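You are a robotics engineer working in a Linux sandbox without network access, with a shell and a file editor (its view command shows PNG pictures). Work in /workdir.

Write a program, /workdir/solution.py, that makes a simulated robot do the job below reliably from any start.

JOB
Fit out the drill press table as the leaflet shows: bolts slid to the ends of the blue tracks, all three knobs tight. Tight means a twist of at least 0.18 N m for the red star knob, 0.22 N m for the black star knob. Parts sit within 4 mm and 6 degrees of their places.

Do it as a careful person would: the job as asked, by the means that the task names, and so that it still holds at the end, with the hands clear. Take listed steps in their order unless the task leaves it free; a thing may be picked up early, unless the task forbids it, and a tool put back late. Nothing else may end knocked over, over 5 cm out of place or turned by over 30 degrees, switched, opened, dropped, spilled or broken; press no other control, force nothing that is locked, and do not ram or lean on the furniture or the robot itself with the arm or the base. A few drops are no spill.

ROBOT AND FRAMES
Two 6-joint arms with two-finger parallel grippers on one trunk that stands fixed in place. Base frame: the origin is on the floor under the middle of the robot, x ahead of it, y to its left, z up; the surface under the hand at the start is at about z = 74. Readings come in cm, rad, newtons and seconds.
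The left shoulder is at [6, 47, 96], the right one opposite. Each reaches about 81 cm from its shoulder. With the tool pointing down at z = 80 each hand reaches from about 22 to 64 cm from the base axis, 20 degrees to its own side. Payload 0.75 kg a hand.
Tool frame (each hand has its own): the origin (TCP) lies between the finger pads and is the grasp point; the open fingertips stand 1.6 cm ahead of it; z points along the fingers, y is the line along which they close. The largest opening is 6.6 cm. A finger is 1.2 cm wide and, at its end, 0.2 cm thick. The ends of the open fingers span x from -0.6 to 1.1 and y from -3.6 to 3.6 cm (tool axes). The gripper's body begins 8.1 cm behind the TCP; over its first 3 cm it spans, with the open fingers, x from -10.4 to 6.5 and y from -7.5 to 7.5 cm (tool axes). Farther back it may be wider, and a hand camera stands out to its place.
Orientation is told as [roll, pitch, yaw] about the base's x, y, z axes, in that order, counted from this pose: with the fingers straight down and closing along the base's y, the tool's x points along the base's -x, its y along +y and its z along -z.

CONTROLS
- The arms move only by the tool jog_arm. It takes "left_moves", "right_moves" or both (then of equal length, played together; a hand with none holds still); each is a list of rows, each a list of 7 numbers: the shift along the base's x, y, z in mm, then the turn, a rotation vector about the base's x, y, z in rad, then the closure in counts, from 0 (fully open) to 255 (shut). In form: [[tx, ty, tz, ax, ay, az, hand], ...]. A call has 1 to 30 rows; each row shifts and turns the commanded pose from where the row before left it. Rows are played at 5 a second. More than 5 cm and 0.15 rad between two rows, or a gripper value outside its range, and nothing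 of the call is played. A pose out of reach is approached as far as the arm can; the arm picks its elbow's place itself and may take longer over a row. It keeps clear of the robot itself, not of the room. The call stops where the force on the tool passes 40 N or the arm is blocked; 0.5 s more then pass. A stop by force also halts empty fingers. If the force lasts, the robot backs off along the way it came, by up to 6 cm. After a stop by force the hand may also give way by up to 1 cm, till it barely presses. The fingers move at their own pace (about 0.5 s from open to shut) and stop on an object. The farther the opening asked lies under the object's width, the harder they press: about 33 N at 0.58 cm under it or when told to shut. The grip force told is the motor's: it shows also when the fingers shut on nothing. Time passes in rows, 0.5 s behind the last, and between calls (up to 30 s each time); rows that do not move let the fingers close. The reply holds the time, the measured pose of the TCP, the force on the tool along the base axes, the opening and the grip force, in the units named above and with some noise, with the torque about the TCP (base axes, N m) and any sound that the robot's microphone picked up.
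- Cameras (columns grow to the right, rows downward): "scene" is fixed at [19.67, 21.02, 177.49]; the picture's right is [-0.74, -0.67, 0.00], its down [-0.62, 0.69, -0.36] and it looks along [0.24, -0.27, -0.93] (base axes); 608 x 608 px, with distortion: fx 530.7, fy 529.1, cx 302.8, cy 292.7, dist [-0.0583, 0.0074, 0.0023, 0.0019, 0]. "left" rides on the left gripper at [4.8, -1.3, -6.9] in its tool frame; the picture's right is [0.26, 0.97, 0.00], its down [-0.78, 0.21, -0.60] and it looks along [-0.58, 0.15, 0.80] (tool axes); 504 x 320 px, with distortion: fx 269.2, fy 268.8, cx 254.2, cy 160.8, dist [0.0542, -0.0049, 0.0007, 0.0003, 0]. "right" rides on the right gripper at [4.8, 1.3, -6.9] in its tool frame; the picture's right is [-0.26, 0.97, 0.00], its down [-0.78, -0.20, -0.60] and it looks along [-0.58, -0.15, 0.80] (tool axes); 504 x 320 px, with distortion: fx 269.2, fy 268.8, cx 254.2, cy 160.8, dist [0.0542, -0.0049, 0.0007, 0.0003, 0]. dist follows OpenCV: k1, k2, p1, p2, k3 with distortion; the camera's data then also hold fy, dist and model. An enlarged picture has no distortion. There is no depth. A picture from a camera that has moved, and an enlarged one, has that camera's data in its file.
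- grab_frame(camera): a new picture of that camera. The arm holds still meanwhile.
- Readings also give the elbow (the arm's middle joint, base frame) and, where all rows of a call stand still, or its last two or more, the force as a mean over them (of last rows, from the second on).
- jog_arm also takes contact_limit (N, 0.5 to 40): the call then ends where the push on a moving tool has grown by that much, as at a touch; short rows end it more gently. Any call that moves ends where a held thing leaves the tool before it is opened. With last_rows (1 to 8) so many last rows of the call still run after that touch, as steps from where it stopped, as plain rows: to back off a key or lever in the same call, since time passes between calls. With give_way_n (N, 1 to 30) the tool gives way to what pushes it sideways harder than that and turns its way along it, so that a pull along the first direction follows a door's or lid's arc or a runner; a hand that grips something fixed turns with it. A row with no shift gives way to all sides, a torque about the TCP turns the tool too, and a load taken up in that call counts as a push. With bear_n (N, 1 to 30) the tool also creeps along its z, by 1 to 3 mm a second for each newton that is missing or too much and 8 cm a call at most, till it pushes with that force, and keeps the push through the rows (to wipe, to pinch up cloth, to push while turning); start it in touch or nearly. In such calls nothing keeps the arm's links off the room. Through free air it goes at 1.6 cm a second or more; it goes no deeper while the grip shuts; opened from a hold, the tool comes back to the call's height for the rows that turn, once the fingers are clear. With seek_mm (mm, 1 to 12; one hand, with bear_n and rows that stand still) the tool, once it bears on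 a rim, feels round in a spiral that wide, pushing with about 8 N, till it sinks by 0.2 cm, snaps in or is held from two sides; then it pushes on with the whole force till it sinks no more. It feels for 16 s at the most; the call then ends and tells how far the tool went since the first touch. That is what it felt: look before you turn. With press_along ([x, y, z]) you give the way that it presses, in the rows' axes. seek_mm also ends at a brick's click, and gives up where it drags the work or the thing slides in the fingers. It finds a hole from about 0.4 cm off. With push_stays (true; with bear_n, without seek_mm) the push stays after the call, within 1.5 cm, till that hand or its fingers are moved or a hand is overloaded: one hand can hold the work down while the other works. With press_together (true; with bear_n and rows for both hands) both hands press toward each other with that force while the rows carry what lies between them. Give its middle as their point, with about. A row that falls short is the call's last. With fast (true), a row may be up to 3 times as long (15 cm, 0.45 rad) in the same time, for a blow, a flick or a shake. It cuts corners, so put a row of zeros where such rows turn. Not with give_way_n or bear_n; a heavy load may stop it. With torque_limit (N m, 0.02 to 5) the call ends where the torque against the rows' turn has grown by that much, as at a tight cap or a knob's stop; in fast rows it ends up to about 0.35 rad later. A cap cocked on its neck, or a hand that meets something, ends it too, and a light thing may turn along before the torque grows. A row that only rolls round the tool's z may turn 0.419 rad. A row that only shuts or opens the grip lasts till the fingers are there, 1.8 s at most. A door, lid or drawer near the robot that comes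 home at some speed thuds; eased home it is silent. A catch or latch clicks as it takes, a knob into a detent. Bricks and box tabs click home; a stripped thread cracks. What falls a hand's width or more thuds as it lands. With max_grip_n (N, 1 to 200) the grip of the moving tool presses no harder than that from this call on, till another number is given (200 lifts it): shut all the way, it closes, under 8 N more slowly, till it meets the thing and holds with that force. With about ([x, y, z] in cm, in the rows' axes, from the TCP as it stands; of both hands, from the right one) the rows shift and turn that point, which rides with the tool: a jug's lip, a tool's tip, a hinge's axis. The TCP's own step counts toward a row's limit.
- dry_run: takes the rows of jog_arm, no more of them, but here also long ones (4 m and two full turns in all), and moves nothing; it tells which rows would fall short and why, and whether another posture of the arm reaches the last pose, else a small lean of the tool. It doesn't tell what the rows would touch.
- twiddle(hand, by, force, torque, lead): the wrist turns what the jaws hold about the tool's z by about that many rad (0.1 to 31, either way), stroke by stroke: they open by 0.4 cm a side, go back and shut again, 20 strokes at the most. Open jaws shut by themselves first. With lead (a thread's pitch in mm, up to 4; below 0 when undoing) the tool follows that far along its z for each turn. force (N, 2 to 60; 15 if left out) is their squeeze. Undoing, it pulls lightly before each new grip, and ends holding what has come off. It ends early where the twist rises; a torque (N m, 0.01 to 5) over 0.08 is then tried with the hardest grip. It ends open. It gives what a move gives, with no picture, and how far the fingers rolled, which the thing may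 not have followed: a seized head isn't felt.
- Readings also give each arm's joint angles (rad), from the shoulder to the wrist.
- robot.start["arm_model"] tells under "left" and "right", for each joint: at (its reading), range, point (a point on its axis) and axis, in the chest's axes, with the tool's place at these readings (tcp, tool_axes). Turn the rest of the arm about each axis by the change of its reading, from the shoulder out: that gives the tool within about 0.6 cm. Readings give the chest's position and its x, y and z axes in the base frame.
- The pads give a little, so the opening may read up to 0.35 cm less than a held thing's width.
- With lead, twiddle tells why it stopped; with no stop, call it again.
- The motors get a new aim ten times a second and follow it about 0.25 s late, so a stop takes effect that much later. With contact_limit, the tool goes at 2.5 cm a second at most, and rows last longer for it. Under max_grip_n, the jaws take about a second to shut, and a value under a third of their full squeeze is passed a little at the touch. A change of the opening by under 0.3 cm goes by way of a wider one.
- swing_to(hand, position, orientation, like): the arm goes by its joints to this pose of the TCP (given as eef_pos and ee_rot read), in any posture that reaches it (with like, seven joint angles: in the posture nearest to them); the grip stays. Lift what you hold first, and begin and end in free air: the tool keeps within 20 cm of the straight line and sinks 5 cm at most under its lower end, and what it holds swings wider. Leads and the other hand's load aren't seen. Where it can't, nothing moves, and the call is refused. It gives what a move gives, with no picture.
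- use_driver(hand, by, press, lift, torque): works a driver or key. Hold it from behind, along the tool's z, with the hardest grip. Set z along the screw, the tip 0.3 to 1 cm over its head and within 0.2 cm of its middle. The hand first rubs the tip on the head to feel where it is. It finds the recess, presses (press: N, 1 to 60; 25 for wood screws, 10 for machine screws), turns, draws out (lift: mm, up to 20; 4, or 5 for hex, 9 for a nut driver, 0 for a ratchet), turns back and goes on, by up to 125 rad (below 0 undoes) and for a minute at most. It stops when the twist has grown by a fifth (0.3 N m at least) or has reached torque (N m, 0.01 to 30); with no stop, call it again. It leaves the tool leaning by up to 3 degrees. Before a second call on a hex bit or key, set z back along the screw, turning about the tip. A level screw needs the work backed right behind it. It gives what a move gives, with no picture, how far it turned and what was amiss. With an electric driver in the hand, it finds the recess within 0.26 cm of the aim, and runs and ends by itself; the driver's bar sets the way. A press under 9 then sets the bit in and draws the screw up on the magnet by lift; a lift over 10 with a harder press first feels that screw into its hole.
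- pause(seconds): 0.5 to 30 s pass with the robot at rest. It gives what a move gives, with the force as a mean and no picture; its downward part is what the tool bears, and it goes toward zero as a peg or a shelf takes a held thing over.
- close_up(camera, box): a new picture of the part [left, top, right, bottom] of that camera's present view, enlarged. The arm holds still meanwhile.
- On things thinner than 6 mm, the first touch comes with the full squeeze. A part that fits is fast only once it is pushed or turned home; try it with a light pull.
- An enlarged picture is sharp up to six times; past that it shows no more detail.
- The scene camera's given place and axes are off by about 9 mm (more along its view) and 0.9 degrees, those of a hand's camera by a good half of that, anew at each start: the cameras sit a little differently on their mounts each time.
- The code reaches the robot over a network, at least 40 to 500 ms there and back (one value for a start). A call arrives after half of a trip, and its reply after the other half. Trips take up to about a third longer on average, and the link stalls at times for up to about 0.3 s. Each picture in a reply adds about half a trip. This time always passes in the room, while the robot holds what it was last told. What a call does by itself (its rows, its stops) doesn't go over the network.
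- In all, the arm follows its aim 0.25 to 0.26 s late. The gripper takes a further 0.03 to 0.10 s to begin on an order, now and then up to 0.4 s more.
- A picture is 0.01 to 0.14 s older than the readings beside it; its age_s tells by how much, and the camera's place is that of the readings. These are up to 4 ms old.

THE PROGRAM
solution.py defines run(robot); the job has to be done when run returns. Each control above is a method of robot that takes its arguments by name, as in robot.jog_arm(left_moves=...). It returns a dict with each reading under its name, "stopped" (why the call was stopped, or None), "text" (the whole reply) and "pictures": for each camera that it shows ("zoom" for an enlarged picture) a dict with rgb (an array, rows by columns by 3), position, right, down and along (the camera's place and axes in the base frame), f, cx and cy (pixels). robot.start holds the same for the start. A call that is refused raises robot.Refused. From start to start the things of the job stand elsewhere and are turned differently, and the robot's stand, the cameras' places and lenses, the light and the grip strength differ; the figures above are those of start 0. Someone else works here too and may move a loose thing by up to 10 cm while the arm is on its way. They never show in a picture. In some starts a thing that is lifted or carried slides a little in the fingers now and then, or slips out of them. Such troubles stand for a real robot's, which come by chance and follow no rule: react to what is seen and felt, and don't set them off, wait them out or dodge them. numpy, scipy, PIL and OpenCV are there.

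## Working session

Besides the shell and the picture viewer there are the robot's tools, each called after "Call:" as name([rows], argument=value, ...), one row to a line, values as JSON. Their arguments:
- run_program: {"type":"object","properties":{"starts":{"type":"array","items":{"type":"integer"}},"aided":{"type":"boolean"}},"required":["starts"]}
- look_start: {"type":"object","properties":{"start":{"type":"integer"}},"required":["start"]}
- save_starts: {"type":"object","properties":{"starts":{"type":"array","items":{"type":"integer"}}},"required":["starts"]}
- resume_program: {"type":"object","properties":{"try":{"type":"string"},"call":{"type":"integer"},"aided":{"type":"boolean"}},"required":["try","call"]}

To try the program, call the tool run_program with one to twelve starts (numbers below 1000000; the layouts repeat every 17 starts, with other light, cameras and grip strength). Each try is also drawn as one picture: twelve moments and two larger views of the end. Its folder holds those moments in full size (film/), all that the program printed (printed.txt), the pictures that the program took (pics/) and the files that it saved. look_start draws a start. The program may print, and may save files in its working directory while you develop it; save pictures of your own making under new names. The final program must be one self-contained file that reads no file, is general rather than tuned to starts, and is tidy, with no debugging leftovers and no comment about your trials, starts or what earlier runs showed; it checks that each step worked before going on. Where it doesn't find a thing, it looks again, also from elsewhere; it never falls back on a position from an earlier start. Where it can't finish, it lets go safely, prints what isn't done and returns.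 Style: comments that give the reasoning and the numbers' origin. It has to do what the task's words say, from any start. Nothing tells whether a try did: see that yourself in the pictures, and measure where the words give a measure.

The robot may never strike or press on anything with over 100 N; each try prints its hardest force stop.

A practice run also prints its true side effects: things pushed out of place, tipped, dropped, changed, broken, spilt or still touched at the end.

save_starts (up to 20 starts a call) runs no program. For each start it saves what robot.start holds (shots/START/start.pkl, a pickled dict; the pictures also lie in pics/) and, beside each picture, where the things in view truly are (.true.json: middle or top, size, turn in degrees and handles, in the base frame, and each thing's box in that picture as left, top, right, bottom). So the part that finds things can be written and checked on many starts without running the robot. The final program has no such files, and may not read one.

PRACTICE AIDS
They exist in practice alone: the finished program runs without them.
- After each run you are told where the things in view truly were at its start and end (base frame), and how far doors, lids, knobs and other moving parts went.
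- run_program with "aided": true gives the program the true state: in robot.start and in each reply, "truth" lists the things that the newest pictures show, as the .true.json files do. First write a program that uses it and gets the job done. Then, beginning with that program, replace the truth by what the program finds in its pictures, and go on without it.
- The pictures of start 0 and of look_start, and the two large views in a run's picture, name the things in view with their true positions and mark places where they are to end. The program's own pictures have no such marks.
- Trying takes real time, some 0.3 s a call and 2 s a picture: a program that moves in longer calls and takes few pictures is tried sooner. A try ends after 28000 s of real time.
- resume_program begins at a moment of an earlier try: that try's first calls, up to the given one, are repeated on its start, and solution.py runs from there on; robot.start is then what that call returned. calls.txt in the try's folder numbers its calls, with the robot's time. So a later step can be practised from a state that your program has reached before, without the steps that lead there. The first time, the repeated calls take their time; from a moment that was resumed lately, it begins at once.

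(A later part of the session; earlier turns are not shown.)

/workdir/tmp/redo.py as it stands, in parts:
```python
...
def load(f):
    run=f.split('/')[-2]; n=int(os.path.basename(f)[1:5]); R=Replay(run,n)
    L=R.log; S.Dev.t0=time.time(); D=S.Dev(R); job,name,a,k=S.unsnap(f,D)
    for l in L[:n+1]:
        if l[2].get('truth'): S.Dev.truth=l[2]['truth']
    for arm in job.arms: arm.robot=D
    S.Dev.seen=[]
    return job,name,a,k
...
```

Call:
run_program(starts=[1,2,5,7], aided=true)

```text
start 1: the program ran to its end; ended at 535 s after 290 calls; force stops 0; side effects: none; picture: runs/013_start1/film.png
truly, at the start (base frame, cm): drill press table middle [45.1, 10.4, 75.2], turned 169.0 degrees; square insert middle [53.1, 28.5, 74.7], turned 107.0 degrees; cherry fence middle [38.7, 37.9, 76.8], turned -86.0 degrees; stop block middle [54.7, 37.3, 75.9], turned 148.0 degrees; track bolt middle [48.4, -19.2, 77.2], turned -88.0 degrees; wide washer middle [48.8, -29.2, 76.3], turned -88.0 degrees; track bolt middle [48.6, -24.2, 77.2], turned -88.0 degrees; wide washer middle [48.9, -34.2, 76.3], turned -88.0 degrees; red star knob middle [61.7, -34.3, 75.1], turned 94.0 degrees; black star knob middle [29.5, -15.7, 75.1], turned -152.0 degrees; black star knob middle [37.6, -17.5, 75.1], turned -134.0 degrees; hardware board middle [48.7, -26.7, 75.1], turned -88.0 degrees
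truly, at the end (base frame, cm): drill press table middle [45.1, 10.4, 75.2], turned 169.0 degrees; square insert middle [53.1, 28.5, 74.7], turned 107.0 degrees; cherry fence middle [38.7, 37.9, 76.8], turned -86.0 degrees; stop block middle [54.7, 37.3, 75.9], turned 148.0 degrees; track bolt middle [48.4, -19.2, 77.2], turned -88.0 degrees; wide washer middle [48.8, -29.2, 76.3], turned -88.0 degrees; track bolt middle [48.6, -24.2, 77.2], turned -88.0 degrees; wide washer middle [48.9, -34.2, 76.3], turned -88.0 degrees; red star knob middle [61.7, -34.3, 75.1], turned 94.0 degrees; black star knob middle [29.5, -15.7, 75.1], turned -152.0 degrees; black star knob middle [37.6, -17.5, 75.1], turned -134.0 degrees; fence leaflet middle [77.8, 0.0, 87.3], turned -90.0 degrees; hardware board middle [48.7, -26.7, 75.1], turned -88.0 degrees; oak tool handle middle [49.5, -85.6, 80.5], turned -90.0 degrees; maple tool handle middle [49.5, -91.2, 80.5], turned -90.0 degrees
end; pictures 0 cpu 9 real 241

start 2: the program ran to its end; ended at 535 s after 290 calls; force stops 0; side effects: none; picture: runs/013_start2/film.png
truly, at the start (base frame, cm): drill press table middle [49.2, 22.6, 75.2], turned 100.0 degrees; square insert middle [60.9, 50.2, 74.7], turned 161.0 degrees; cherry fence middle [40.9, 59.8, 76.8], turned -109.0 degrees; stop block middle [30.0, 32.7, 75.9], turned 53.0 degrees; track bolt middle [42.4, -3.6, 77.2], turned -110.0 degrees; wide washer middle [39.0, -13.0, 76.3], turned -110.0 degrees; track bolt middle [40.7, -8.3, 77.2], turned -110.0 degrees; wide washer middle [37.3, -17.7, 76.3], turned -110.0 degrees; red star knob middle [26.6, -28.7, 75.1], turned -161.0 degrees; black star knob middle [33.3, 6.1, 75.1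], turned -82.0 degrees; black star knob middle [53.9, -6.4, 75.1], turned 71.0 degrees; hardware board middle [39.8, -10.7, 75.1], turned -110.0 degrees
truly, at the end (base frame, cm): drill press table middle [49.2, 22.6, 75.2], turned 100.0 degrees; square insert middle [60.9, 50.2, 74.7], turned 161.0 degrees; cherry fence middle [40.9, 59.8, 76.8], turned -109.0 degrees; track bolt middle [42.4, -3.6, 77.2], turned -110.0 degrees; wide washer middle [39.0, -13.0, 76.3], turned -110.0 degrees; track bolt middle [40.7, -8.3, 77.2], turned -110.0 degrees; wide washer middle [37.3, -17.7, 76.3], turned -110.0 degrees; red star knob middle [26.6, -28.7, 75.1], turned -161.0 degrees; black star knob middle [33.3, 6.1, 75.1], turned -82.0 degrees; black star knob middle [53.9, -6.4, 75.1], turned 71.0 degrees; fence leaflet middle [76.5, 7.3, 87.3], turned -90.0 degrees; hardware board middle [39.8, -10.7, 75.1], turned -110.0 degrees; oak tool handle middle [44.5, -70.6, 80.5], turned -90.0 degrees; maple tool handle middle [44.5, -76.2, 80.5], turned -90.0 degrees; ebony tool handle middle [44.5, -81.8, 80.5], turned -90.0 degrees; drying board middle [44.5, -79.0, 74.8], turned -90.0 degrees
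end; pictures 0 cpu 9 real 241

start 5: the program ran to its end; ended at 570 s after 290 calls; force stops 0; side effects: none; picture: runs/013_start5/film.png
truly, at the start (base frame, cm): drill press table middle [55.0, -4.1, 75.2], turned -94.0 degrees; square insert middle [50.4, 34.4, 74.7], turned -140.0 degrees; cherry fence middle [41.4, 18.0, 76.8], turned -8.0 degrees; stop block middle [60.4, 21.7, 75.9], turned -163.0 degrees; track bolt middle [46.6, -23.3, 77.2], turned -90.0 degrees; wide washer middle [46.7, -33.3, 76.3], turned -90.0 degrees; track bolt middle [46.7, -28.3, 77.2], turned -90.0 degrees; wide washer middle [46.7, -38.3, 76.3], turned -90.0 degrees; red star knob middle [36.0, -9.6, 75.1], turned -38.0 degrees; black star knob middle [38.1, -40.7, 75.1], turned 111.0 degrees; black star knob middle [44.9, -44.6, 75.1], turned 6.0 degrees; hardware board middle [46.7, -30.8, 75.1], turned -90.0 degrees
truly, at the end (base frame, cm): drill press table middle [55.0, -4.1, 75.2], turned -94.0 degrees; square insert middle [50.4, 34.4, 74.7], turned -140.0 degrees; cherry fence middle [41.4, 18.0, 76.8], turned -8.0 degrees; stop block middle [60.4, 21.7, 75.9], turned -163.0 degrees; wide washer middle [46.7, -33.3, 76.3], turned -90.0 degrees; wide washer middle [46.7, -38.3, 76.3], turned -90.0 degrees; red star knob middle [36.0, -9.6, 75.1], turned -38.0 degrees; black star knob middle [38.1, -40.7, 75.1], turned 111.0 degrees; black star knob middle [44.9, -44.6, 75.1], turned 6.0 degrees; fence leaflet middle [78.8, -3.9, 87.3], turned -91.0 degrees; hardware board middle [46.7, -30.8, 75.1], turned -90.0 degrees
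end; pictures 0 cpu 10 real 252

start 7: the program ran to its end; ended at 551 s after 290 calls; force stops 0; side effects: none; picture: runs/013_start7/film.png
truly, at the start (base frame, cm): drill press table middle [53.5, 0.0, 75.2], turned -91.0 degrees; square insert middle [56.0, 41.4, 74.7], turned 128.0 degrees; cherry fence middle [46.3, 20.2, 76.8], turned -170.0 degrees; stop block middle [63.9, 32.2, 75.9], turned 177.0 degrees; track bolt middle [54.0, -21.5, 77.2], turned -72.0 degrees; wide washer middle [57.1, -31.0, 76.3], turned -72.0 degrees; track bolt middle [55.5, -26.2, 77.2], turned -72.0 degrees; wide washer middle [58.6, -35.7, 76.3], turned -72.0 degrees; red star knob middle [40.5, -17.9, 75.1], turned -91.0 degrees; black star knob middle [42.1, -35.0, 75.1], turned -133.0 degrees; black star knob middle [30.6, -30.0, 75.1], turned 142.0 degrees; hardware board middle [56.3, -28.6, 75.1], turned -72.0 degrees
truly, at the end (base frame, cm): drill press table middle [53.5, 0.0, 75.2], turned -91.0 degrees; square insert middle [56.0, 41.4, 74.7], turned 128.0 degrees; cherry fence middle [46.3, 20.2, 76.8], turned -170.0 degrees; stop block middle [63.9, 32.2, 75.9], turned 177.0 degrees; track bolt middle [54.0, -21.5, 77.2], turned -72.0 degrees; wide washer middle [58.6, -35.7, 76.3], turned -72.0 degrees; red star knob middle [40.5, -17.9, 75.1], turned -91.0 degrees; black star knob middle [42.1, -35.0, 75.1], turned -133.0 degrees; black star knob middle [30.6, -30.0, 75.1], turned 142.0 degrees; fence leaflet middle [79.2, -8.4, 87.3], turned -89.0 degrees; hardware board middle [56.3, -28.6, 75.1], turned -72.0 degrees
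end; pictures 0 cpu 9 real 249
```

```bash
cd /workdir; cat src/h_cell.py src/i_handle.py
```

```text
# ---------------------------------------------------------------- the work place

class Cell:
    """The robot and the things on its bench: looking, finding and moving about."""

    def __init__(self, robot):
        self.robot, self.belief = robot, Belief()
        self.arms = [Arm(robot, self.belief, side) for side in ("left", "right")]
        self.view = Picture(robot.start["pictures"]["scene"], None)
        self.camera = Frame(self.belief, self.view.read, [0.9, 0.9, 1.5, 0.016, 0.016, 0.016])
        self.things, self.table, self.outline = [], None, None

    def add(self, kind, *details, **more):
        self.things.append(kind(self.belief, *details, **more))
        return self.things[-1]

    # ---- looking

    def picture(self, point=None, size=None):
        """From the scene camera, like Arm.picture."""
        if point is None:
            return Picture(self.robot.grab_frame(camera="scene")["pictures"]["scene"], self.camera)
        return Picture(enlarge(self.robot, "scene", self.view,
                               apply(inv(self.camera.pose()), point), size), self.camera)

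    def scenery(self):
        return self.things + [arm.jaws for arm in self.arms]

    def fit(self, picture, thing, least=0.5, slips=(np.zeros(6),), frame=None):
        """Take in how a thing shows, if at least this share of its edges is found.

        It may have slipped, by the spreads given in rising order. One picture tells
        little of depth, so a larger slip is only believed where it fits clearly better.
        Returns whether it was found, or None if the picture does not cover its place.
        """
        belief, best, shares = self.belief, None, []
        before = belief.x, belief.P
        for slip in slips:
            belief.P = before[1].copy()
            thing.loosen(slip, frame)
            share, *after = align(picture, thing, self.scenery())
            shares.append(share)
            if (share or 0) >= least:
                best, least = after, share + 0.12
            if least > 0.87 and best or shares[0] is None:
                break
        belief.x, belief.P = best or before
        return None if shares[0] is None else bool(best)

    def calibrate(self, arm):
        """Find the camera's mount from where the fingers show, open and nearly shut."""
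        found = []
        for gap, point in ((OPENING, None), (2.5, apply(arm.pose(), TIP / 2 * UP))):
            arm.grip(gap)
            picture = arm.picture(point, 4.5)
            picture.cover([])
            found.append(self.fit(picture, arm.jaws, 0.7))
        arm.grip(OPENING)
        return all(found)

    def confirm(self, eye, picture, thing, T, support):
        """Score by edges and colours that the thing lies at T, either way round.

        Returns the score, which is 2 at best, and the state of the belief if it does.
        """
        belief, shape, pictures = self.belief, thing.shape, [picture]
        middle = apply(T, shape.high[2] / 2 * UP)
        if shape.radius * picture.f[0] < 30 * norm(middle - picture.camera.pose()[:3, 3]):
            pictures = [eye.picture(middle, 2 * shape.radius + 6)]
        elif any(solid.telling for solid in shape.solids):
            pictures.append(eye.picture(middle, 12))
        before, results = self.state(thing), [(0, None)]
        for flip in (0, np.pi) if shape.period > 4 else (0,):
            X = T @ level(0, 0, 0, flip)
            thing.put(inv(support.pose()) @ X if support else X, thing.resting(4), support)
            sight(pictures[0], thing, X)
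            least = 1
            for shot in pictures:
                share, belief.x, belief.P = align(shot, thing, self.scenery())
                least = min(least, share or 0)
            alike = Patch(pictures[0], shape, inv(picture.camera.pose()) @ thing.pose(),
                          staged(self.things, picture.camera)).likeness(np.zeros((1, 6)))[0]
            if least > 0.42 and alike > 0.3:
                results.append((least + alike, self.state(thing)))
            self.restore(thing, before)
        return max(results, key=lambda result: result[0])

    def state(self, thing):
        return self.belief.x.copy(), self.belief.P.copy(), thing.base, thing.parent, thing.known

    def restore(self, thing, state):
        self.belief.x, self.belief.P = state[0].copy(), state[1].copy()
        thing.base, thing.parent, thing.known = state[2:]

    def search(self, eye, picture, things, support=None):
        """Look for these things all over a picture. Returns those that are still missing."""
        survey, missing = Survey(picture), []
        floor = support.shape.high[2] if support else 0.0
        for thing in things:
            others = [t for t in self.things
                      if t.known and t not in (thing, support) and thing not in t.supports()]
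            best, kept = 0.9, None
            for T in survey.candidates(thing.shape, floor):
                # The leaflet's drawings look like the parts, and one knob like the other.
                ray = apply(inv(picture.camera.pose()), T[None, :3, 3] + thing.shape.high[2] * UP)
                if (best < 1.45 and render(staged(others, picture.camera), ray)[0][0] == FAR
                        and all(norm(T[:3, 3] - t.pose()[:3, 3]) > 2.5 for t in others)):
                    score, state = self.confirm(eye, picture, thing, T, support)
                    if score > best:
                        best, kept = score, state
            if kept:
                self.restore(thing, kept)
            else:
                missing.append(thing)
        if eye is self and self.outline is None:
            self.outline = [apply(inv(self.camera.pose()), p) for p in survey.bench()]
        return missing

    def find(self, things, needed=True):
        """Search from the scene camera, then with each hand over its half of the bench."""
        def scan(eye, missing):
            picture = eye.picture()
            missing = self.search(eye, picture, missing)
            small = [thing for thing in missing if thing.shape.radius < 5]
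            if small and self.table.known:  # they may have fallen on the table
                self.search(eye, picture, small, self.table)
            return [thing for thing in missing if not thing.known]

        for thing in things:
            thing.known = False
        for arm in self.arms:
            self.park(arm)
        things = scan(self, things)
        for arm, (out, swing) in itertools.product(
                self.arms, ((30, 0.2), (30, 0.9), (46, 0.8), (46, 0.3), (42, -0.2))):
            if things and needed:
                heading = -swing * np.sign(arm.chain.shoulder[1])
                place = apply(level(*arm.chain.shoulder[:2], BENCH + 24, heading), (out, 0, 0))
                self.travel(arm, pointing(place, heading, -0.15))
                things = scan(arm, things)
        if things and needed:
            raise Failed(f"the {things[0].name} is not to be seen")

    def spot(self, picture, thing):
        """Fit a thing and what it lies on, and notice if one of them has been moved."""
        base, *upper = *thing.supports()[::-1], thing
        for loose in (base, *upper[-1:]):
            if self.fit(picture, loose, 0.5, (loose.resting(0.04), loose.resting(0.8))) is False:
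                raise Lost(loose)

    def visit(self, arm, thing, aside=0.0):
        """Look at a thing from above, with the whole of it in view."""
        place = thing.pose()[:3, 3]
        heading = np.arctan2(*(place - arm.chain.shoulder)[1::-1]) + aside
        self.travel(arm, arm.drawn_in(pointing(place, heading, 0) @ shift(8, 0, -20), 4.0))
        picture = arm.picture()
        self.spot(picture, thing)
        return picture

    # ---- moving about

    def obstacles(self, *skipped):
        return np.concatenate([apply(t.pose(), t.shape.top) for t in self.things
                               if t.known and t not in skipped] + [np.zeros((0, 3))])

    @staticmethod
    def clearance(T, gap, points, load=None):
        """The room around the hand at T. The fingers, placed by sight, need 7 mm less."""
        points = apply(inv(T), points[norm(points - T[:3, 3]) < 30])
        room = [solid.distance(points) for solid in HAND]
        room += [solid.distance(points) + 0.7 for solid in jaws_shape(round(gap, 2)).solids]
        if load:
            room.append(load.shape.hull.distance(apply(inv(load.local()), points)))
        return min(*room, apply(T, HAND[0].corners)[:, 2].min() - BENCH)

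    def park(self, arm):
        """Fold an arm at its own side, out of the way and out of the scene camera's view."""
        if not arm.parked:
            heading = 0.9 * np.sign(arm.chain.shoulder[1])
            place = apply(level(*arm.chain.shoulder[:2], BENCH + 26, heading), (26, 0, 0))
            if arm.parked is None:
                arm.swing(arm.joints_for(pointing(place, heading, 0)))
            else:
                self.travel(arm, pointing(place, heading, 0), alone=False)
            arm.parked = True

    def travel(self, arm, T, alone=True):
        """Go up, over and down to T, no higher than is needed to stay clear."""
        for other in self.arms:
            if alone and other is not arm:
                self.park(other)
        arm.parked, points, load = False, self.obstacles(arm.held), arm.held
        hull = apply(load.local(), load.shape.hull.corners) if load else np.array([TIP * UP])
        for attempt in range(3):
            start = arm.pose()
            hang = max(-(hull @ X[2, :3]).min() for X in (start, T))
            # Loose parts stand up to 6 cm high, also where they are not known to be.
            for height, inward in itertools.product((7.5, 11, 15, 21), (0, 0.3, 0.6)):
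                up, over = (arm.drawn_in(shift(z=max(0, BENCH + height + hang - X[2, 3])) @ X)
                            for X in (start, T))
                a, b = arm.joints_for(up), arm.joints_for(over)
                share = np.linspace(0, 1, int(abs(b - a).max() / 0.06) + 2)[:, None]
                across = a + (b - a) * share + np.sin(np.pi * share) * inward * np.array(
                    [0, -1, 1.3, 0, -0.3, 0])
                poses = [arm.pose(q=q) for q in across]
                if all(self.clearance(X, arm.gap, points, load) > min(
                        2.5, 0.9 + 0.3 * min(norm(X[:3, 3] - Y[:3, 3]) for Y in (up, over)))
                       and apply(X, hull)[:, 2].min() > BENCH + 6.5 for X in poses):
                    break
            else:
                raise Failed("there is no clear way for the hand")
            way = list(across[2::2]) + [b] + arm.line(T, over)
            if arm.adrift:
                arm.follow(arm.line(up))
                arm.swing(a + SAG)
            else:
                way = arm.line(up) + way
            if arm.follow(way):
                arm.learn()
                return
        raise Failed("the arm is blocked on its way")



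# ---------------------------------------------------------------- picking and placing

LEANS = np.radians([0, 10, 18, 25, 31, 36])  # a leaning tool reaches up to 12 cm farther
SEATED = np.array([0.1, 0.1, 0.03, 0.005, 0.005, 0.02])  # the play of a part in its seat
SLIP = np.array([0.3, 0.02, 0.3, 0.008, 0.08, 0.008])  # between the pads, in the tool's axes
# Where to aim in turn, in cm, when a part does not go in: within the fits' chamfers.
FEELERS = 0.13 * np.array([(0, 0), (0, 0), (1, 0), (-1, 0), (0, 1), (0, -1)])


class Part(Thing):
    """A thing that is handled, and the ways in which the fingers may hold it.

    The pads close over width, on the point middle, bite cm behind the
    fingertips and side cm to the camera's side of the TCP. Setting it down on
    its way counts as much as detour in strain.
    """

    def __init__(self, belief, name, shape, width, middle, bite, headings, side=0.3,
                 opening=OPENING, detour=1.0):
        super().__init__(belief, name, shape)
        self.width, self.opening, self.detour = width, opening, detour
        self.pad, self.middle = np.array([side, 0, TIP - bite]), np.array(middle, float)
        self.grips = np.array([pointing(self.middle, heading, lean) @ shift(*-self.pad)
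                               for heading in np.radians(headings) for lean in LEANS])
        self.leaning = np.tile(LEANS > 0, len(headings))
        self.turns = np.array([level(0, 0, 0, a) for a in np.arange(0, 6.2, shape.period)])
        self.seat = self.entrance = None  # where it belongs, and where it is put in
        self.grip = None  # the number of the grip by which it was last taken

    def askew(self, yaw):
        """How much of a turn counts. A star or a ring may be turned anyhow."""
        return wrap(yaw, self.shape.period) * (self.shape.period > 1.1)

    def engaged(self):
        """Whether it is a bolt in its track or a knob on its thread, and so cannot be lifted."""
        x, y, z = self.seat.miss(self)[:3]
        if self.entrance:
            return np.hypot(x, z) < 0.5 and 0.5 > y > TRACK_MOUTH - FENCE_Y - 0.5
        return self.seat.upright and np.hypot(x, y) < 0.4 and -0.5 < z < self.seat.entry


class Seat:
    """A place on a host, or on the bench.

    A part meets it entry cm above the place, and is let go release cm above it.
    """

    def __init__(self, host, local, entry=0.0, release=0.0, upright=False):
        self.host, self.local, self.upright = host, local, upright
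        self.entry, self.release = entry, release

    def pose(self, x=0.0, y=0.0, z=0.0):
        return (self.host.pose() if self.host else np.eye(4)) @ self.local @ shift(x, y, z)

    def on_table(self):
        """Its pose in the table's axes, once its host is in place."""
        return self.host.seat.on_table() @ self.local if self.host.seat else self.local

    def miss(self, part):
        """How far a part is shifted and turned from here."""
        T = inv(self.pose()) @ part.pose()
        return step_of(T @ level(0, 0, 0, part.askew(yaw_of(T)) - yaw_of(T)))


class Handler(Cell):
    """Picks parts up and sets them down, guided by the hand's camera."""

    def holding(self, part, places, upright=False, margin=0.3):
        """The strain of holding a part at these places: by arm, place and grip."""
        poses = places[..., None, :, :] @ part.grips
        cost = np.array([arm.chain.strain(poses, margin) for arm in self.arms])
        return np.where(part.leaning & upright, np.inf, cost)

    def choose(self, part, targets, costs):
        """The best arm, target and grip for which there is room, and their cost.

        The costs are those of holding the part at the targets: by arm, target and grip.
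        """
        def has_room(T, points):
            return self.clearance(T, part.opening, points) > 0.75

        here, points = part.pose(), self.obstacles()
        picking = self.holding(part, here)
        if part.parent in self.arms:
            picking[:] = np.inf
            picking[self.arms.index(part.parent), part.grip] = 0
        else:
            picking[:, [not has_room(here @ grip, points) for grip in part.grips]] = np.inf
        total, points = costs + picking[:, None], self.obstacles(part)
        for index in np.argsort(total, None)[:min(400, np.isfinite(total).sum())]:
            a, target, g = np.unravel_index(index, total.shape)
            if has_room(targets[target] @ part.grips[g], points):
                return self.arms[a], target, g, total.flat[index]
        return None, None, None, np.inf

    def fetch(self, part, targets, costs):
        """Pick a part up for the best of the targets. Returns the arm and the target's number."""
        for _ in range(4):
            arm, target, part.grip = self.choose(part, targets, costs)[:3]
            if not arm:
                raise Failed(f"no hand can take the {part.name} where it has to go")
            if arm.held or self.grasp(arm, part, part.grips[part.grip]):
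                return arm, target
        raise Failed(f"the {part.name} could not be gripped")

    def grasp(self, arm, part, grip):
        """Shut the fingers on a part. False if it was elsewhere, or they missed it."""
        planned = part.pose()
        self.travel(arm, arm.drawn_in(planned @ grip @ shift(1.5, 0, -7)))
        arm.grip(part.opening)
        self.spot(arm.picture(), part)
        moved = step_of(inv(planned) @ part.pose())
        if norm(moved[:3]) > 1.0 or abs(moved[5]) > 0.25:
            return False
        # Look again with the fingertips just above it, where little is left to go wrong.
        above = shift(z=part.shape.high[2] - part.middle[2] + TIP - part.pad[2] + 0.9)
        arm.follow(arm.line(above @ part.pose() @ grip))
        middle = apply(part.pose(), part.middle)
        self.spot(arm.picture(middle, 2 * part.shape.radius + 4), part)
        if norm(apply(part.pose(), part.middle) - middle) > 1.0:
            return False
        arm.settle(above @ part.pose() @ grip, part.pad, 0.2, 3)
        arm.follow(arm.line(part.pose() @ grip), 1.0)
        near = arm.settle(part.pose() @ grip, part.pad, (0.12, 0.12, 0.07), 8)
        if not near and norm(arm.miss(part.pose() @ grip, part.pad)[:3]) > 0.3:
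            return False
        return self.shut(arm, part, grip)

    @staticmethod
    def shut(arm, part, grip):
        """If the fingers meet the part, it rides in the hand from now on, squared up by the pads."""
        arm.grip(0)
        if not -0.5 < arm.gap - part.width < 0.5:
            arm.grip(part.opening)
            return False
        seen = inv(arm.pose()) @ part.pose()
        held = pose(turn([0, turn_of((seen @ grip)[:3, :3])[1], 0]) @ grip[:3, :3].T)
        held[:3, 3] = apply(seen, part.middle) * (1, 0, 1) - held[:3, :3] @ part.middle
        part.put(held, np.zeros(6), arm)
        part.loosen([0.1, 0.04, 0.05, 0.015, 0.02, 0.03], arm.pose() @ shift(*part.pad))
        arm.held = part
        return True

    def watch(self, arm, seat, size=None):
        """Look at the held part and at its seat, since either may have moved."""
        part = arm.held
        picture = arm.picture(apply(part.pose(), part.shape.high[2] / 3 * UP) if size else None, size)
        if not self.fit(picture, part, 0.45, np.outer((0.04, 1, 3), SLIP),
                        arm.pose() @ shift(*part.pad)):
            raise Failed(f"the {part.name} is not to be made out in the hand")
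        if seat.host:
            base, *upper = *seat.host.supports()[::-1], seat.host
            self.spot(picture, base)
            for thing in upper:
                self.fit(picture, thing, 0.55)

    def aim(self, arm, seat, lift):
        """Of the part's turns that look alike, the one that is held best above its seat."""
        poses = seat.pose(z=lift) @ arm.held.turns @ inv(arm.held.local())
        costs = arm.chain.strain(poses, -0.4)
        if np.isinf(costs.min()):
            raise Failed(f"the hand does not reach the {arm.held.name}'s place")
        return arm.held.turns[costs.argmin()]

    def lower(self, arm, seat):
        """Guide the held part into its seat, down to where it is to be let go."""
        part, size = arm.held, 2 * arm.held.shape.radius + 4
        facing = self.aim(arm, seat, seat.entry)

        def goal(height, aside=(0, 0)):
            return seat.pose(*aside, height) @ facing @ inv(part.local())

        self.travel(arm, arm.drawn_in(goal(seat.entry + 4)))
        self.watch(arm, seat)
        inside = max(seat.release, seat.entry - 0.7)
        for aside in FEELERS:
            arm.follow(arm.line(goal(seat.entry + 0.7)), 1.5)
            self.watch(arm, seat, size)
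            foot = part.local()[:3, 3]
            arm.settle(goal(seat.entry + 0.25, aside), foot, (0.06, 0.06, 0.12))
            for height in sorted({inside, seat.release}, reverse=True):
                arm.follow(arm.line(goal(height - 0.1, aside), pitch=0.5), 0.5)
                arm.settle(goal(height - 0.1, aside), foot, (0.3, 0.3, 0.1), 2)
                self.watch(arm, seat, size)
                if seat.miss(part)[2] > height + 0.15 + 0.3 * (inside - height):
                    break
            else:
                return
        raise Failed(f"the {part.name} does not go into its place")

    @staticmethod
    def release(arm, seat, spread, gap):
        """Open the fingers; the part should now lie in this seat."""
        part, arm.held = arm.held, None
        yaw = yaw_of(inv(seat.pose()) @ part.pose())
        part.put(seat.local @ level(0, 0, 0, yaw - part.askew(yaw)), spread, seat.host)
        arm.grip(gap)

    def let_go(self, arm, seat, spread=SEATED):
        self.release(arm, seat, spread, min(arm.held.width + 1.6, OPENING))
        arm.follow(arm.line(shift(z=4) @ arm.pose()), 1.5)
        arm.grip(OPENING)

    @staticmethod
    def close_look(arm, part):
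        """Back off till the part shows just above the fingertips, and take a close-up of it."""
        middle = apply(part.pose(), part.shape.high[2] / 2 * UP)
        x, _, z = apply(inv(arm.pose()), middle)
        far = max(z + 1.5, part.shape.radius + 4)
        arm.follow(arm.line(arm.drawn_in(arm.pose() @ shift(x + 0.36 * far - 2.3, 0, z - far))))
        return arm.picture(middle, 2 * part.shape.radius + 6)

    def inspect(self, arm, part, seat):
        """Whether a part lies in its seat, with room to spare on the task's 4 mm and 6 degrees."""
        picture = self.close_look(arm, part)
        self.spot(picture, part.supports()[-1])
        if not self.fit(picture, part, 0.55, np.outer((0, 1), [0.4, 0.4, 0.4, 0.1, 0.1, 0.1])):
            raise Lost(part)
        miss = seat.miss(part)
        return norm(miss[:3]) < 0.27 and norm(miss[3:]) < 0.07
```

```bash
cd /workdir; cat src/j_plan.py src/k_job.py
```

```text
# ---------------------------------------------------------------- planning

PLATFORM = 16.0  # the front edge of the robot's own platform, as the scene camera shows it
FOOTPRINT = rectangle(-14, 14, -9.5, 9.5)
# Before each track's mouth, a bolt and the fingers on it need a lane.
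LANES = [rectangle(x - 2.5, x + 2.5, TRACK_MOUTH - 4.5, TRACK_MOUTH) for x in (-TRACK_X, TRACK_X)]


def outside(points, box):
    """The level distance of points from a rectangle that lies along their axes."""
    return norm(np.maximum(0, np.maximum(box[0] - points[..., :2], points[..., :2] - box[2])))


class Planner(Handler):
    """Decides where the table goes, and where parts are set down on their way."""

    STRIDE = 1.5  # cm between the table's possible places

    def bench_room(self, points):
        """How far points lie inside the bench's edge."""
        return inset(points, apply(self.camera.pose(), self.outline))

    def seating(self, part, tables, margin=0.3):
        """The strain at a part's seat, for each pose of the table: by arm, pose, turn and grip."""
        seat = part.entrance or part.seat
        local = seat.on_table() @ shift(z=seat.entry)
        cost = self.holding(part, (tables @ local)[:, None] @ part.turns, seat.upright, margin)
        if part.entrance:  # a bolt goes 5 cm in with this grip, and better all the way
            inside, home = (self.holding(part, (tables @ X)[:, None] @ part.turns, False, margin)
                            for X in (local @ shift(y=5), part.seat.on_table()))
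            other = home.min((0, 2, 3), keepdims=True) + 1.0
            cost = np.maximum(np.maximum(cost, inside), np.minimum(home, other))
        return cost

    def effort(self, part, tables, margin=0.3):
        """The strain of fitting a part, for each pose of the table: at once, and by a detour."""
        seating = self.seating(part, tables, margin).min(2)
        picking = self.holding(part, part.pose())
        return ((seating + picking[:, None]).min((0, 2)),
                seating.min((0, 2)) + min(picking.min(), 9) + part.detour)

    def spots(self, part, reserved):
        """Poses at which a part can be set down, on the bench or on the table's front strip."""
        table, radius = self.table.pose(), part.shape.radius
        local = grid(np.arange(-70, 70, 2.0), np.arange(-70.8, 70, 2.0)).reshape(-1, 3)
        on_table = outside(local, FOOTPRINT) == 0
        local[on_table, 2] = TABLE_TOP
        places = apply(table, local)
        near = (self.bench_room(places) > 2) & (places[:, 0] < 60) & (abs(places[:, 1]) < 55)
        foot = part.shape.top[::len(part.shape.top) // 40] * (1, 1, 0)
        points, found = np.r_[self.obstacles(part), reserved], []
        trees = [cKDTree(points[points[:, 2] > BENCH + z, :2]) for z in (0, TABLE_TOP + 0.2)]
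        for yaw in np.arange(0, 6.2, np.pi / 6):
            feet = local[:, None] + apply(level(0, 0, 0, yaw), foot)
            strip = outside(feet, rectangle(-8.3, 8.3, -9.0, -4.6)).max(1) == 0
            for tree, fit in zip(trees, (near & ~on_table, strip)):
                room = apply(table, feet[fit])
                free = ((tree.query(room[..., :2])[0].min(1) > 3.5 - 0.1 * radius)
                        & (on_table[fit] | (self.bench_room(room).min(1) > 2)))
                found += list(spread_over(table @ level(0, 0, 0, yaw),
                                          places[fit][free] - table[:3, 3]))
        return np.array(found).reshape(-1, 4, 4)

    def detours(self, part, way):
        """Spots clear of the table's way, and the strain of going by each to the part's seat."""
        ground = np.concatenate([grid(*(np.linspace(*box[[0, 2], i], 15) for i in (0, 1)))
                                 for box in (FOOTPRINT, *LANES)]).reshape(-1, 3)
        table = self.table.pose()
        spots = self.spots(part, (apply(table, ground + UP) + way[:, None]).reshape(-1, 3))
        if way.any():  # on the table, it would be where the hand has to pull
            spots = spots[spots[:, 2, 3] < BENCH + 1]
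        seating = self.seating(part, spread_over(table, way[-1:])).min(2)
        holding = self.holding(part, spots, margin=1.0)
        onward = np.minimum((holding + seating).min((0, 2)), holding.min((0, 2)) + 6)
        far = norm(spots[:, :2, 3] - part.pose()[:2, 3])
        return spots, holding + (onward + 0.005 * far)[:, None]

    def route(self):
        """The best way to slide the table, as level shifts, and the parts that lie in that way."""
        T, stride = self.table.pose(), self.STRIDE
        cells = grid(np.arange(-19, 8), np.arange(-26, 27))
        shifts, here = stride * cells, (19, 26)
        moved = norm(shifts) > 0

        def distance(thing, boxes):
            points = apply(inv(T), apply(thing.pose(), thing.shape.top))
            points = points[thing.shape.top[:, 2] < 6]
            return np.array([np.min([outside(points - s @ T[:3, :3], box) for box in boxes])
                             for s in shifts.reshape(-1, 3)]).reshape(moved.shape)

        # What a place costs. One that is still to be reached needs 1 cm more of room.
        corners = apply(T, np.c_[FOOTPRINT, np.zeros(4)])
        over = np.maximum(0, -self.bench_room(corners + shifts[:, :, None]).min(-1))
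        cost = np.where(over < 4.5 - moved, 0.4 * over, np.inf) + 0.7 * moved
        lanes = apply(T, np.c_[np.concatenate(LANES), np.zeros(8)])
        cost += 0.5 * np.maximum(0, PLATFORM + 5 - lanes[:, 0].min() - shifts[..., 0])
        things = [t for t in self.things if t.known and t.parent is None and t is not self.table]
        prices = np.array([t.detour if isinstance(t, Part) else 1e3 for t in things])
        room = np.array([distance(t, [FOOTPRINT]) for t in things])
        wanted = np.minimum(np.where(prices < 1e3, 3.0, 2.0), room[:, here[0], here[1]] - 0.3)
        touched = room < wanted[:, None, None]
        blocking = np.array([distance(t, LANES) <= 0.7 * moved for t in things])
        cost[(touched | blocking)[prices == 1e3].any(0)] = np.inf
        possible = np.isfinite(cost)
        for part in self.parts:
            for fresh, margin in ((possible & moved, 1.2), (possible & ~moved, 0.4)):
                cost[fresh] += np.minimum(*self.effort(part, spread_over(T, shifts[fresh]), margin))
            possible = np.isfinite(cost)

        # What the way there costs: straight, or with one corner.
        pulling = self.holding(self.table, spread_over(T, shifts.reshape(-1, 3)))
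        gripped = np.isfinite(pulling.min((0, 2))).reshape(moved.shape)
        best, result = 1e3, None
        for i, j in np.argwhere(possible):
            end = shifts[i, j]
            for via in (end / 2, *(axis * (end @ axis) for axis in (*np.eye(3)[:2], *T.T[:2, :3]))):
                length = norm(via) + norm(end - via)
                way = np.r_[np.linspace(0 * via, via, int(norm(via)) + 2),
                            np.linspace(via, end, int(norm(end - via)) + 2)[1:]]
                at = tuple(np.clip(np.rint(way[:, :2] / stride).astype(int) + here, 0,
                                   np.array(moved.shape) - 1).T)
                hit = touched[:, at[0], at[1]].any(1) | blocking[:, i, j]
                total = cost[i, j] + prices @ hit + 0.03 * length
                if total < best and (not length or gripped[at].all() and over[at].max() < 4.5):
                    best, result = total, (way, [t for t, h in zip(things, hit) if h])
        if result is None:
            raise Failed("there is no place for the table where the hands reach all its seats")
        self.plan_cost = best
        return result


# ---------------------------------------------------------------- the job

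WRIST = 2.62  # strokes of five sixths of a turn, within the last joint's range of 3.05
TIGHT = 0.4  # N m


class Job(Planner):
    """The leaflet's steps."""

    def __init__(self, robot):
        super().__init__(robot)
        add, around = self.add, range(0, 360, 15)
        # The table is gripped by the strip between its pocket and its front edge.
        strip = POCKET_Y - POCKET_WIDTH / 2 - TRACK_MOUTH
        self.table = add(Part, "table", TABLE, strip, (0, TRACK_MOUTH + strip / 2, 2.0), 0.45,
                         (0, 180))
        self.board = add(Thing, "hardware board", BOARD)
        self.fence = add(Part, "fence", FENCE, 4.0, (0, 0, 2.6), 1.0, (0, 180), detour=2.0)
        self.insert = add(Part, "insert", INSERT, 5.6, (0, 0, 1.1), 0.4, (0, 90, 180, 270))
        self.block = add(Part, "stop block", STOP_BLOCK, 3.6, (0, 0, 3.35), 0.45, (90, 270))
        # A knob is held in two opposite hollows, on the axis that the wrist turns about.
        self.knobs = [add(Part, name, shape, width, (0, 0, 1.55), 0.8, range(0, 360, 60), side=0)
                      for name, shape, width in [("black knob", BLACK_KNOB, 3.55)] * 2
                      + [("red knob", RED_KNOB, 2.65)]]
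        self.bolts = [add(Part, "bolt", BOLT, 0.79, (0, 0, 4.6), 0.8, around, opening=2.8,
                          detour=3.0) for _ in range(2)]
        # A washer overhangs its rib on two sides; there the fingers get past it.
        self.washers = [add(Part, "washer", WASHER, 2.4, (0, 0, WASHER_TOP / 2), 0.3,
                            (60, 90, 120, 240, 270, 300), opening=3.8, detour=3.0)
                        for _ in range(2)]
        self.leaflet = add(Thing, "leaflet", LEAFLET)
        self.parts = [*self.bolts, self.insert, self.fence, *self.washers, *self.knobs[:2],
                      self.block, self.knobs[2]]
        for parts, places, z in ((self.bolts, BOLT_PLACES, BOLT_SEAT),
                                 (self.washers, WASHER_PLACES, RIB_TOP)):
            for part, x in zip(parts, places):
                part.put(shift(x, 0, z), part.resting(0.1) * (1, 1, 1, 1, 1, 0.5), self.board)

    def assign_seats(self):
        """Of two like parts, the one that lies farther left goes to the track farther left."""
        def leftward(parts):
            return sorted(parts, key=lambda part: part.pose()[1, 3])

        table, fence = self.table, self.fence
        tracks = np.array([-TRACK_X, TRACK_X]) * (1 if table.pose()[1, 0] > 0 else -1)
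        fence_top = TABLE_TOP + FENCE_TOP - CHANNEL_FLOOR  # above a bolt's foot
        free = BOLT_LENGTH - fence_top  # of a bolt, above the fence
        for x, bolt, washer, knob in zip(tracks, leftward(self.bolts), leftward(self.washers),
                                         leftward(self.knobs[:2])):
            bolt.seat = Seat(table, shift(x, FENCE_Y, CHANNEL_FLOOR))
            bolt.entrance = Seat(table, shift(x, TRACK_MOUTH - HEAD_LENGTH / 2 - 0.3,
                                              (CHANNEL_FLOOR + CHANNEL_ROOF - HEAD_HEIGHT) / 2))
            washer.seat = Seat(bolt, shift(z=fence_top), free, free - 0.5)
            knob.seat = Seat(bolt, shift(z=fence_top + WASHER_TOP), free - WASHER_TOP,
                             free - WASHER_TOP - 0.1, upright=True)
        self.insert.seat = Seat(table, shift(0, POCKET_Y, POCKET_FLOOR), 1.4, 0.85)
        fence.seat = Seat(table, shift(0, FENCE_Y, TABLE_TOP), FENCE_TOP + free)
        self.block.seat = Seat(fence, shift(STUD_X, 0, FENCE_TOP - BLOCK_ROOF), BLOCK_ROOF, 0.3)
        block_top = FENCE_TOP + BLOCK_TOP - BLOCK_ROOF
        self.knobs[2].seat = Seat(fence, shift(STUD_X, 0, block_top), STUD_TOP - block_top,
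                                  STUD_TOP - block_top - 0.1, upright=True)

    # ---- getting ready

    def survey(self):
        """Find everything. Seeing the same things from the hands calibrates the arms."""
        for arm in self.arms:
            self.park(arm)
        for arm in self.arms:
            if not any(self.calibrate(arm) for _ in range(3)):
                raise Failed(f"the {arm.side} camera does not show its fingers")
        self.find([self.leaflet], needed=False)
        self.find([self.table, self.board, self.fence, self.insert, self.block, *self.knobs])
        for arm in self.arms:
            own = min((self.fence, self.board),
                      key=lambda thing: norm(thing.pose()[:3, 3] - arm.chain.shoulder))
            for thing in (self.table, own):
                picture = self.visit(arm, thing)
                for other in self.things:
                    if other.known and not other.parent and other not in (thing, self.leaflet):
                        self.fit(picture, other, 0.65)
        self.assign_seats()

    def place_table(self):
        """Slide the table to where the hands reach its seats, after clearing the way."""
        for _ in range(8):
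            way, blocking = self.route()
            if not blocking and not way.any():
                return
            for part in blocking:
                self.set_aside(part, *self.detours(part, way))
            if not blocking:
                self.pull(way)
        raise Failed("the table does not get to its place")

    def pull(self, way):
        table = self.table
        places = spread_over(table.pose(), way)
        worst = np.maximum.accumulate(self.holding(table, places), 1)
        arm, last = self.fetch(table, places, worst - 0.3 * np.arange(len(way))[:, None])
        if norm(step_of(inv(places[0]) @ table.pose())[:3]) < 1.5:
            start = arm.pose()
            arm.follow([arm.joints_for(shift(*s) @ start) for s in way[:last + 1]], 1.5)
            arm.settle(shift(*way[last]) @ start, tolerance=0.3, tries=2)
        T = table.pose()
        self.let_go(arm, Seat(None, level(*T[:2, 3], BENCH, yaw_of(T))), table.resting(0.7))
        self.visit(arm, table)

    def set_aside(self, part, spots, costs):
        """Set a part down on the best of these spots."""
        table = self.table.pose()
        arm, k = self.fetch(part, shift(z=0.6) @ spots, costs)
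        seat = (Seat(self.table, inv(table) @ spots[k]) if spots[k, 2, 3] > BENCH + 1
                else Seat(None, spots[k]))
        self.lower(arm, seat)
        self.let_go(arm, seat, part.resting(0.25))
        self.spot(self.close_look(arm, part), part)

    def bring(self, part):
        """Get a part into a hand that can take it to its seat, if need be by a detour."""
        seat = part.entrance or part.seat
        for detours_made in range(3):
            targets = seat.pose(z=seat.entry + 0.5) @ part.turns
            seating = self.seating(part, self.table.pose()[None])[:, 0]
            direct = self.choose(part, targets, seating)[3] - part.detour - 2 * detours_made
            if direct < 0:
                break
            spots, costs = self.detours(part, np.zeros((1, 3)))
            if direct <= self.choose(part, shift(z=0.6) @ spots, costs)[3]:
                break
            self.set_aside(part, spots, costs)
        return self.fetch(part, targets, seating)[0]

    # ---- the steps

    def feed(self, bolt):
        """Bring a bolt's head into the mouth of its track.

        The head has only 1 mm of play up and down. But its nose fits 3.5 mm
        deep between the lips, so it comes in high, sinks there onto the
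        channel's floor, and goes on from that height.
        """
        arm, seat = self.bring(bolt), bolt.entrance
        facing = self.aim(arm, seat, 0)

        def goal(forward, up):
            return seat.pose(0, forward, up) @ facing @ inv(bolt.local())

        mouth = seat.pose(y=HEAD_LENGTH / 2 + 1.5)[:3, 3]
        self.travel(arm, arm.drawn_in(goal(next(
            (y for y in (-0.7, 2, 4, 6) if arm.sees(goal(y, 4), mouth)), 9), 4)))
        self.watch(arm, seat)
        arm.follow(arm.line(arm.drawn_in(goal(-0.7, 2.5))))
        for up in (0.3, 0.3, 0.5, 0.15, 0.6):
            arm.follow(arm.line(goal(-0.7, up + 0.3)), 1.5)
            self.watch(arm, seat, 8)
            foot = bolt.local()[:3, 3]
            arm.settle(goal(0, up), foot, 0.12, 6)
            arm.settle(goal(0.35, up), foot, (0.12, 0.12, 0.15), 3)
            arm.settle(goal(0.8, up), foot, 0.25, 2)
            arm.settle(goal(0.9, up - 0.5), foot, (0.3, 0.3, 0.12), 3)
            arm.settle(goal(1.6, -0.05), foot, 0.25, 2)
            self.watch(arm, seat, 8)
            if seat.miss(bolt)[1] > 1.0 and seat.miss(bolt)[2] < 0.3:  # on the lips it is 0.7 up
                return self.slide(arm, goal(1.6, 0))
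        raise Failed("the bolt does not go into its track")

    def slide(self, arm, start):
        """Slide the held bolt towards the end of its track, as far as this grip reaches."""
        bolt, along = arm.held, self.table.pose()[:3, 1]
        left = -bolt.seat.miss(bolt)[1] + 0.2  # a little more, to be sure that it is home
        poses = spread_over(start, np.outer(np.linspace(0, left, int(left) + 2), along))
        poses = poses[np.cumprod(np.isfinite(arm.chain.strain(poses, -0.4))) > 0]
        for leg in np.array_split(poses, len(poses) // 5 + 1):
            if not arm.follow([arm.joints_for(T) for T in leg], 1.0):
                break
            arm.settle(leg[-1], tolerance=0.12, tries=2)
        short = min(bolt.seat.miss(bolt)[1], 0)
        self.let_go(arm, Seat(self.table, bolt.seat.local @ shift(y=short)),
                    SEATED * (0.5, 3, 1, 3, 3, 3))
        return self.inspect(arm, bolt, bolt.seat) and bolt.seat.miss(bolt)[1] > -0.13

    def fit_bolt(self, bolt):
        home = not bolt.engaged() and self.feed(bolt)
        for _ in range(4):
            if home:
                return
            way = spread_over(bolt.pose(), np.outer(
                np.linspace(0, -bolt.seat.miss(bolt)[1], 8), self.table.pose()[:3, 1]))
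            worst = np.maximum.accumulate(self.holding(bolt, way), 1)
            arm = self.fetch(bolt, way, worst - 0.5 * np.arange(8)[:, None])[0]
            home = self.slide(arm, shift(z=0.05) @ arm.pose())
        if not home:
            raise Failed("the bolt does not slide to the end of its track")

    def fit_plain(self, part):
        arm = self.bring(part)
        self.lower(arm, part.seat)
        self.let_go(arm, part.seat)
        if not self.inspect(arm, part, part.seat):
            raise Failed(f"the {part.name} does not sit in its place")

    def stroke(self, arm):
        """Turn the held knob on, to the wrist's end or till it resists. True once it is tight."""
        goal = arm.joints_for(shift(z=-0.1) @ arm.pose())  # it sinks by the thread's pitch
        goal[5] = WRIST
        for _ in range(4):
            free = arm.follow([goal], torque_limit=0.12)
            say('  stroke', free, 'q6 %.2f tw %.2f' % (arm.q[5], arm.twist()), np.round(arm.reply[arm.side + '_force']), np.rint(1e3 * (arm.command - arm.q)), arm.held.seat.miss(arm.held)[:3])
            if free and arm.twist() < 0.15:
                return False
            for count in range(40):
                if arm.q[5] > WRIST + 0.3:
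                    return False
                arm.roll(0.02)
                say('  tighten q6 %.3f tw %.2f' % (arm.q[5], arm.twist()), np.round(arm.reply[arm.side + '_force']), np.rint(1e3 * (arm.command - arm.q)), 'gap %.2f' % arm.gap)
                if arm.twist() > TIGHT:
                    return True
                if count > 4 and arm.twist() < 0.12:
                    break
        return False

    def regrip(self, arm):
        """Let the knob stand on its thread, turn the wrist back, and take it again."""
        knob, seat = arm.held, arm.held.seat
        miss = seat.miss(knob)
        self.release(arm, Seat(seat.host, seat.local @ shift(z=np.clip(miss[2], 0, seat.entry))),
                     SEATED * (1, 1, 5, 2, 2, 3), OPENING)
        arm.roll(-np.round((arm.q[5] + WRIST) / knob.shape.period) * knob.shape.period)
        picture = arm.picture()
        self.spot(picture, self.table)
        if not self.fit(picture, knob, 0.45, np.outer((0, 1), [0.3, 0.3, 0.3, 0.05, 0.05, 0.2])):
            raise Lost(knob)
        say('  regrip', seat.miss(knob)[:3], versus(self, knob), Dev.seen[-2:])
        grip = min(knob.grips[~knob.leaning],
                   key=lambda grip: norm(arm.miss(knob.pose() @ grip, knob.pad)[3:]))
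        # Gripping it a little towards the track's end keeps the bolt there.
        home = np.clip(-(inv(self.table.pose()) @ knob.pose())[1, 3] + FENCE_Y, 0, 0.15)
        arm.settle(shift(*home * self.table.pose()[:3, 1]) @ knob.pose() @ grip, knob.pad,
                   (0.07, 0.07, 0.15), 6)
        if not self.shut(arm, knob, grip):
            raise Lost(knob)

    def fit_knob(self, knob):
        seat = knob.seat
        if knob.engaged():
            here = knob.pose()[None]
            arm = self.fetch(knob, here, self.holding(knob, here, upright=True))[0]
        else:
            arm = self.bring(knob)
            self.lower(arm, seat)
        for _ in range(20):  # twice as many strokes as the thread is long
            if self.stroke(arm):
                break
            self.regrip(arm)
        else:
            raise Failed(f"the {knob.name} does not get tight")
        self.let_go(arm, seat, SEATED * (1, 1, 1, 1, 1, 20))
        if not self.inspect(arm, knob, seat):
            raise Failed(f"the {knob.name} does not sit in its place")

    def fit_part(self, part):
        (self.fit_bolt if part.entrance else
         self.fit_knob if part.seat.upright else self.fit_plain)(part)

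    # ---- when a step fails

    def recover(self, trouble):
        """Get the hands out of the way, and find again whatever is not where it was."""
        for arm in self.arms:
            part = arm.held
            if part and (part is self.table or part.engaged()):
                host = part.seat and part.seat.host
                self.let_go(arm, Seat(host, inv(host.pose()) @ part.pose() if host
                                      else part.pose()), part.resting(0.3))
            elif not part:
                arm.grip(OPENING)
            self.park(arm)
        if isinstance(trouble, Lost):
            self.find([trouble.thing])

    def attempt(self, step, *details):
        for left in range(4, -1, -1):
            try:
                return step(*details)
            except Failed as trouble:
                if not left:
                    raise
                print(f"Trying again: {trouble}.")
                self.recover(trouble)

    def do(self):
        self.attempt(self.survey)
        self.attempt(self.place_table)
        for part in self.parts:
            self.attempt(self.fit_part, part)
        for arm in self.arms:
            self.park(arm)


def run(robot):
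    Job(robot).do()
```

```bash
cd /workdir; cat > tmp/ilc.py <<'EOF'
import pickle, glob, numpy as np, sys
np.set_printoptions(linewidth=200, precision=1, suppress=True)
D = []
for f in sorted(glob.glob('runs/013_*/ilc.pkl')):
    D += [(f,)+t for t in pickle.load(open(f,'rb'))]
for p in range(3):
    for name in ('B1','B2','B3','B4','C','D'):
        row = []
        for it in range(5):
            m = np.array([t[6] for t in D if t[1]==p and t[2]==name and t[4]==it])*10
            row.append('%4.1f/%4.1f'%(np.median(np.hypot(m[:,0],m[:,1])), np.hypot(m[:,0],m[:,1]).max()))
        e = np.array([t[5] for t in D if t[1]==p and t[2]==name and 2<=t[4]<5])*1e3
        z = np.array([t[6][2] for t in D if t[1]==p and t[2]==name and 2<=t[4]<5])*10
        print(p, name, ' '.join(row), ' rms joint', np.sqrt((e**2).mean(0)), 'z %.1f'%np.sqrt((z**2).mean()))
EOF
python3 tmp/ilc.py
```

```text
0 B1  1.4/ 2.1  1.4/ 2.2  0.9/ 2.3  0.8/ 1.6  0.7/ 1.1  rms joint [1.6 2.5 4.3 1.5 3.7 3.3] z 0.7
0 B2  1.2/ 2.4  0.7/ 1.7  0.6/ 1.3  0.5/ 1.0  0.8/ 1.1  rms joint [1.8 2.9 3.8 3.6 4.  3.3] z 1.2
0 B3  1.7/ 2.4  1.2/ 2.1  1.1/ 2.6  1.6/ 2.9  0.8/ 1.5  rms joint [2.1 3.7 6.3 2.9 5.7 3.5] z 0.8
0 B4  2.5/ 3.7  1.2/ 1.9  0.5/ 2.4  0.6/ 1.4  0.9/ 1.2  rms joint [1.6 2.8 4.3 3.2 4.3 2.7] z 0.7
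0 C  1.3/ 2.4  0.8/ 1.7  0.6/ 1.1  0.8/ 1.1  0.5/ 1.1  rms joint [0.8 1.8 3.7 1.6 4.4 2.3] z 0.8
0 D  0.9/ 1.9  1.8/ 5.5  1.7/ 3.3  2.3/ 5.0  2.5/ 3.0  rms joint [1.1 0.5 6.7 3.  4.  2.9] z 1.8
1 B1  1.5/ 2.0  0.5/ 0.8  0.9/ 2.1  1.0/ 1.6  0.8/ 1.9  rms joint [1.6 2.5 5.6 3.3 5.  2.9] z 1.1
1 B2  1.3/ 3.3  0.8/ 1.5  0.9/ 1.4  1.0/ 1.7  0.6/ 1.1  rms joint [1.  3.8 6.1 2.7 5.5 2.5] z 1.4
1 B3  1.9/ 2.9  1.3/ 3.7  1.0/ 2.1  1.1/ 1.3  0.9/ 2.1  rms joint [1.8 4.4 7.7 3.  6.  4. ] z 1.2
1 B4  1.4/ 2.9  0.9/ 2.0  0.9/ 1.6  1.0/ 1.5  0.8/ 1.9  rms joint [1.9 4.4 7.8 2.7 6.4 3.7] z 0.5
1 C  2.2/ 2.7  0.9/ 2.5  0.8/ 1.5  1.0/ 2.5  0.9/ 1.4  rms joint [0.9 3.7 7.7 1.8 6.5 2. ] z 2.8
1 D  2.7/ 4.5  5.9/10.3  6.8/ 8.6  5.4/ 9.2  5.7/ 8.3  rms joint [ 0.6  6.5 26.3  3.4  4.6  2.5] z 4.6
2 B1  2.6/ 3.5  0.9/ 1.5  1.0/ 1.7  0.9/ 1.1  1.2/ 1.8  rms joint [1.5 3.6 6.2 4.6 5.5 3.3] z 1.0
2 B2  3.0/ 3.7  0.7/ 1.8  0.9/ 1.9  0.8/ 1.8  0.4/ 1.1  rms joint [1.  2.8 6.3 2.8 5.9 3.1] z 0.9
2 B3  2.7/ 3.7  1.2/ 1.8  0.8/ 2.4  0.9/ 3.3  0.6/ 1.7  rms joint [2.4 4.8 8.8 4.5 6.9 6.8] z 1.2
2 B4  1.7/ 2.5  0.6/ 2.1  0.7/ 1.2  0.8/ 1.9  0.8/ 1.4  rms joint [1.6 3.  5.4 3.2 4.7 3.9] z 0.8
2 C  1.9/ 3.3  1.2/ 2.0  0.8/ 2.0  1.0/ 1.8  1.2/ 3.4  rms joint [1.  3.2 5.8 3.  4.5 3.4] z 2.1
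2 D  2.9/ 4.1  5.3/ 7.2  6.8/ 8.8  5.9/ 8.2  6.1/ 8.4  rms joint [ 1.2  3.2 22.7  4.1  4.3  3.7] z 6.9
```

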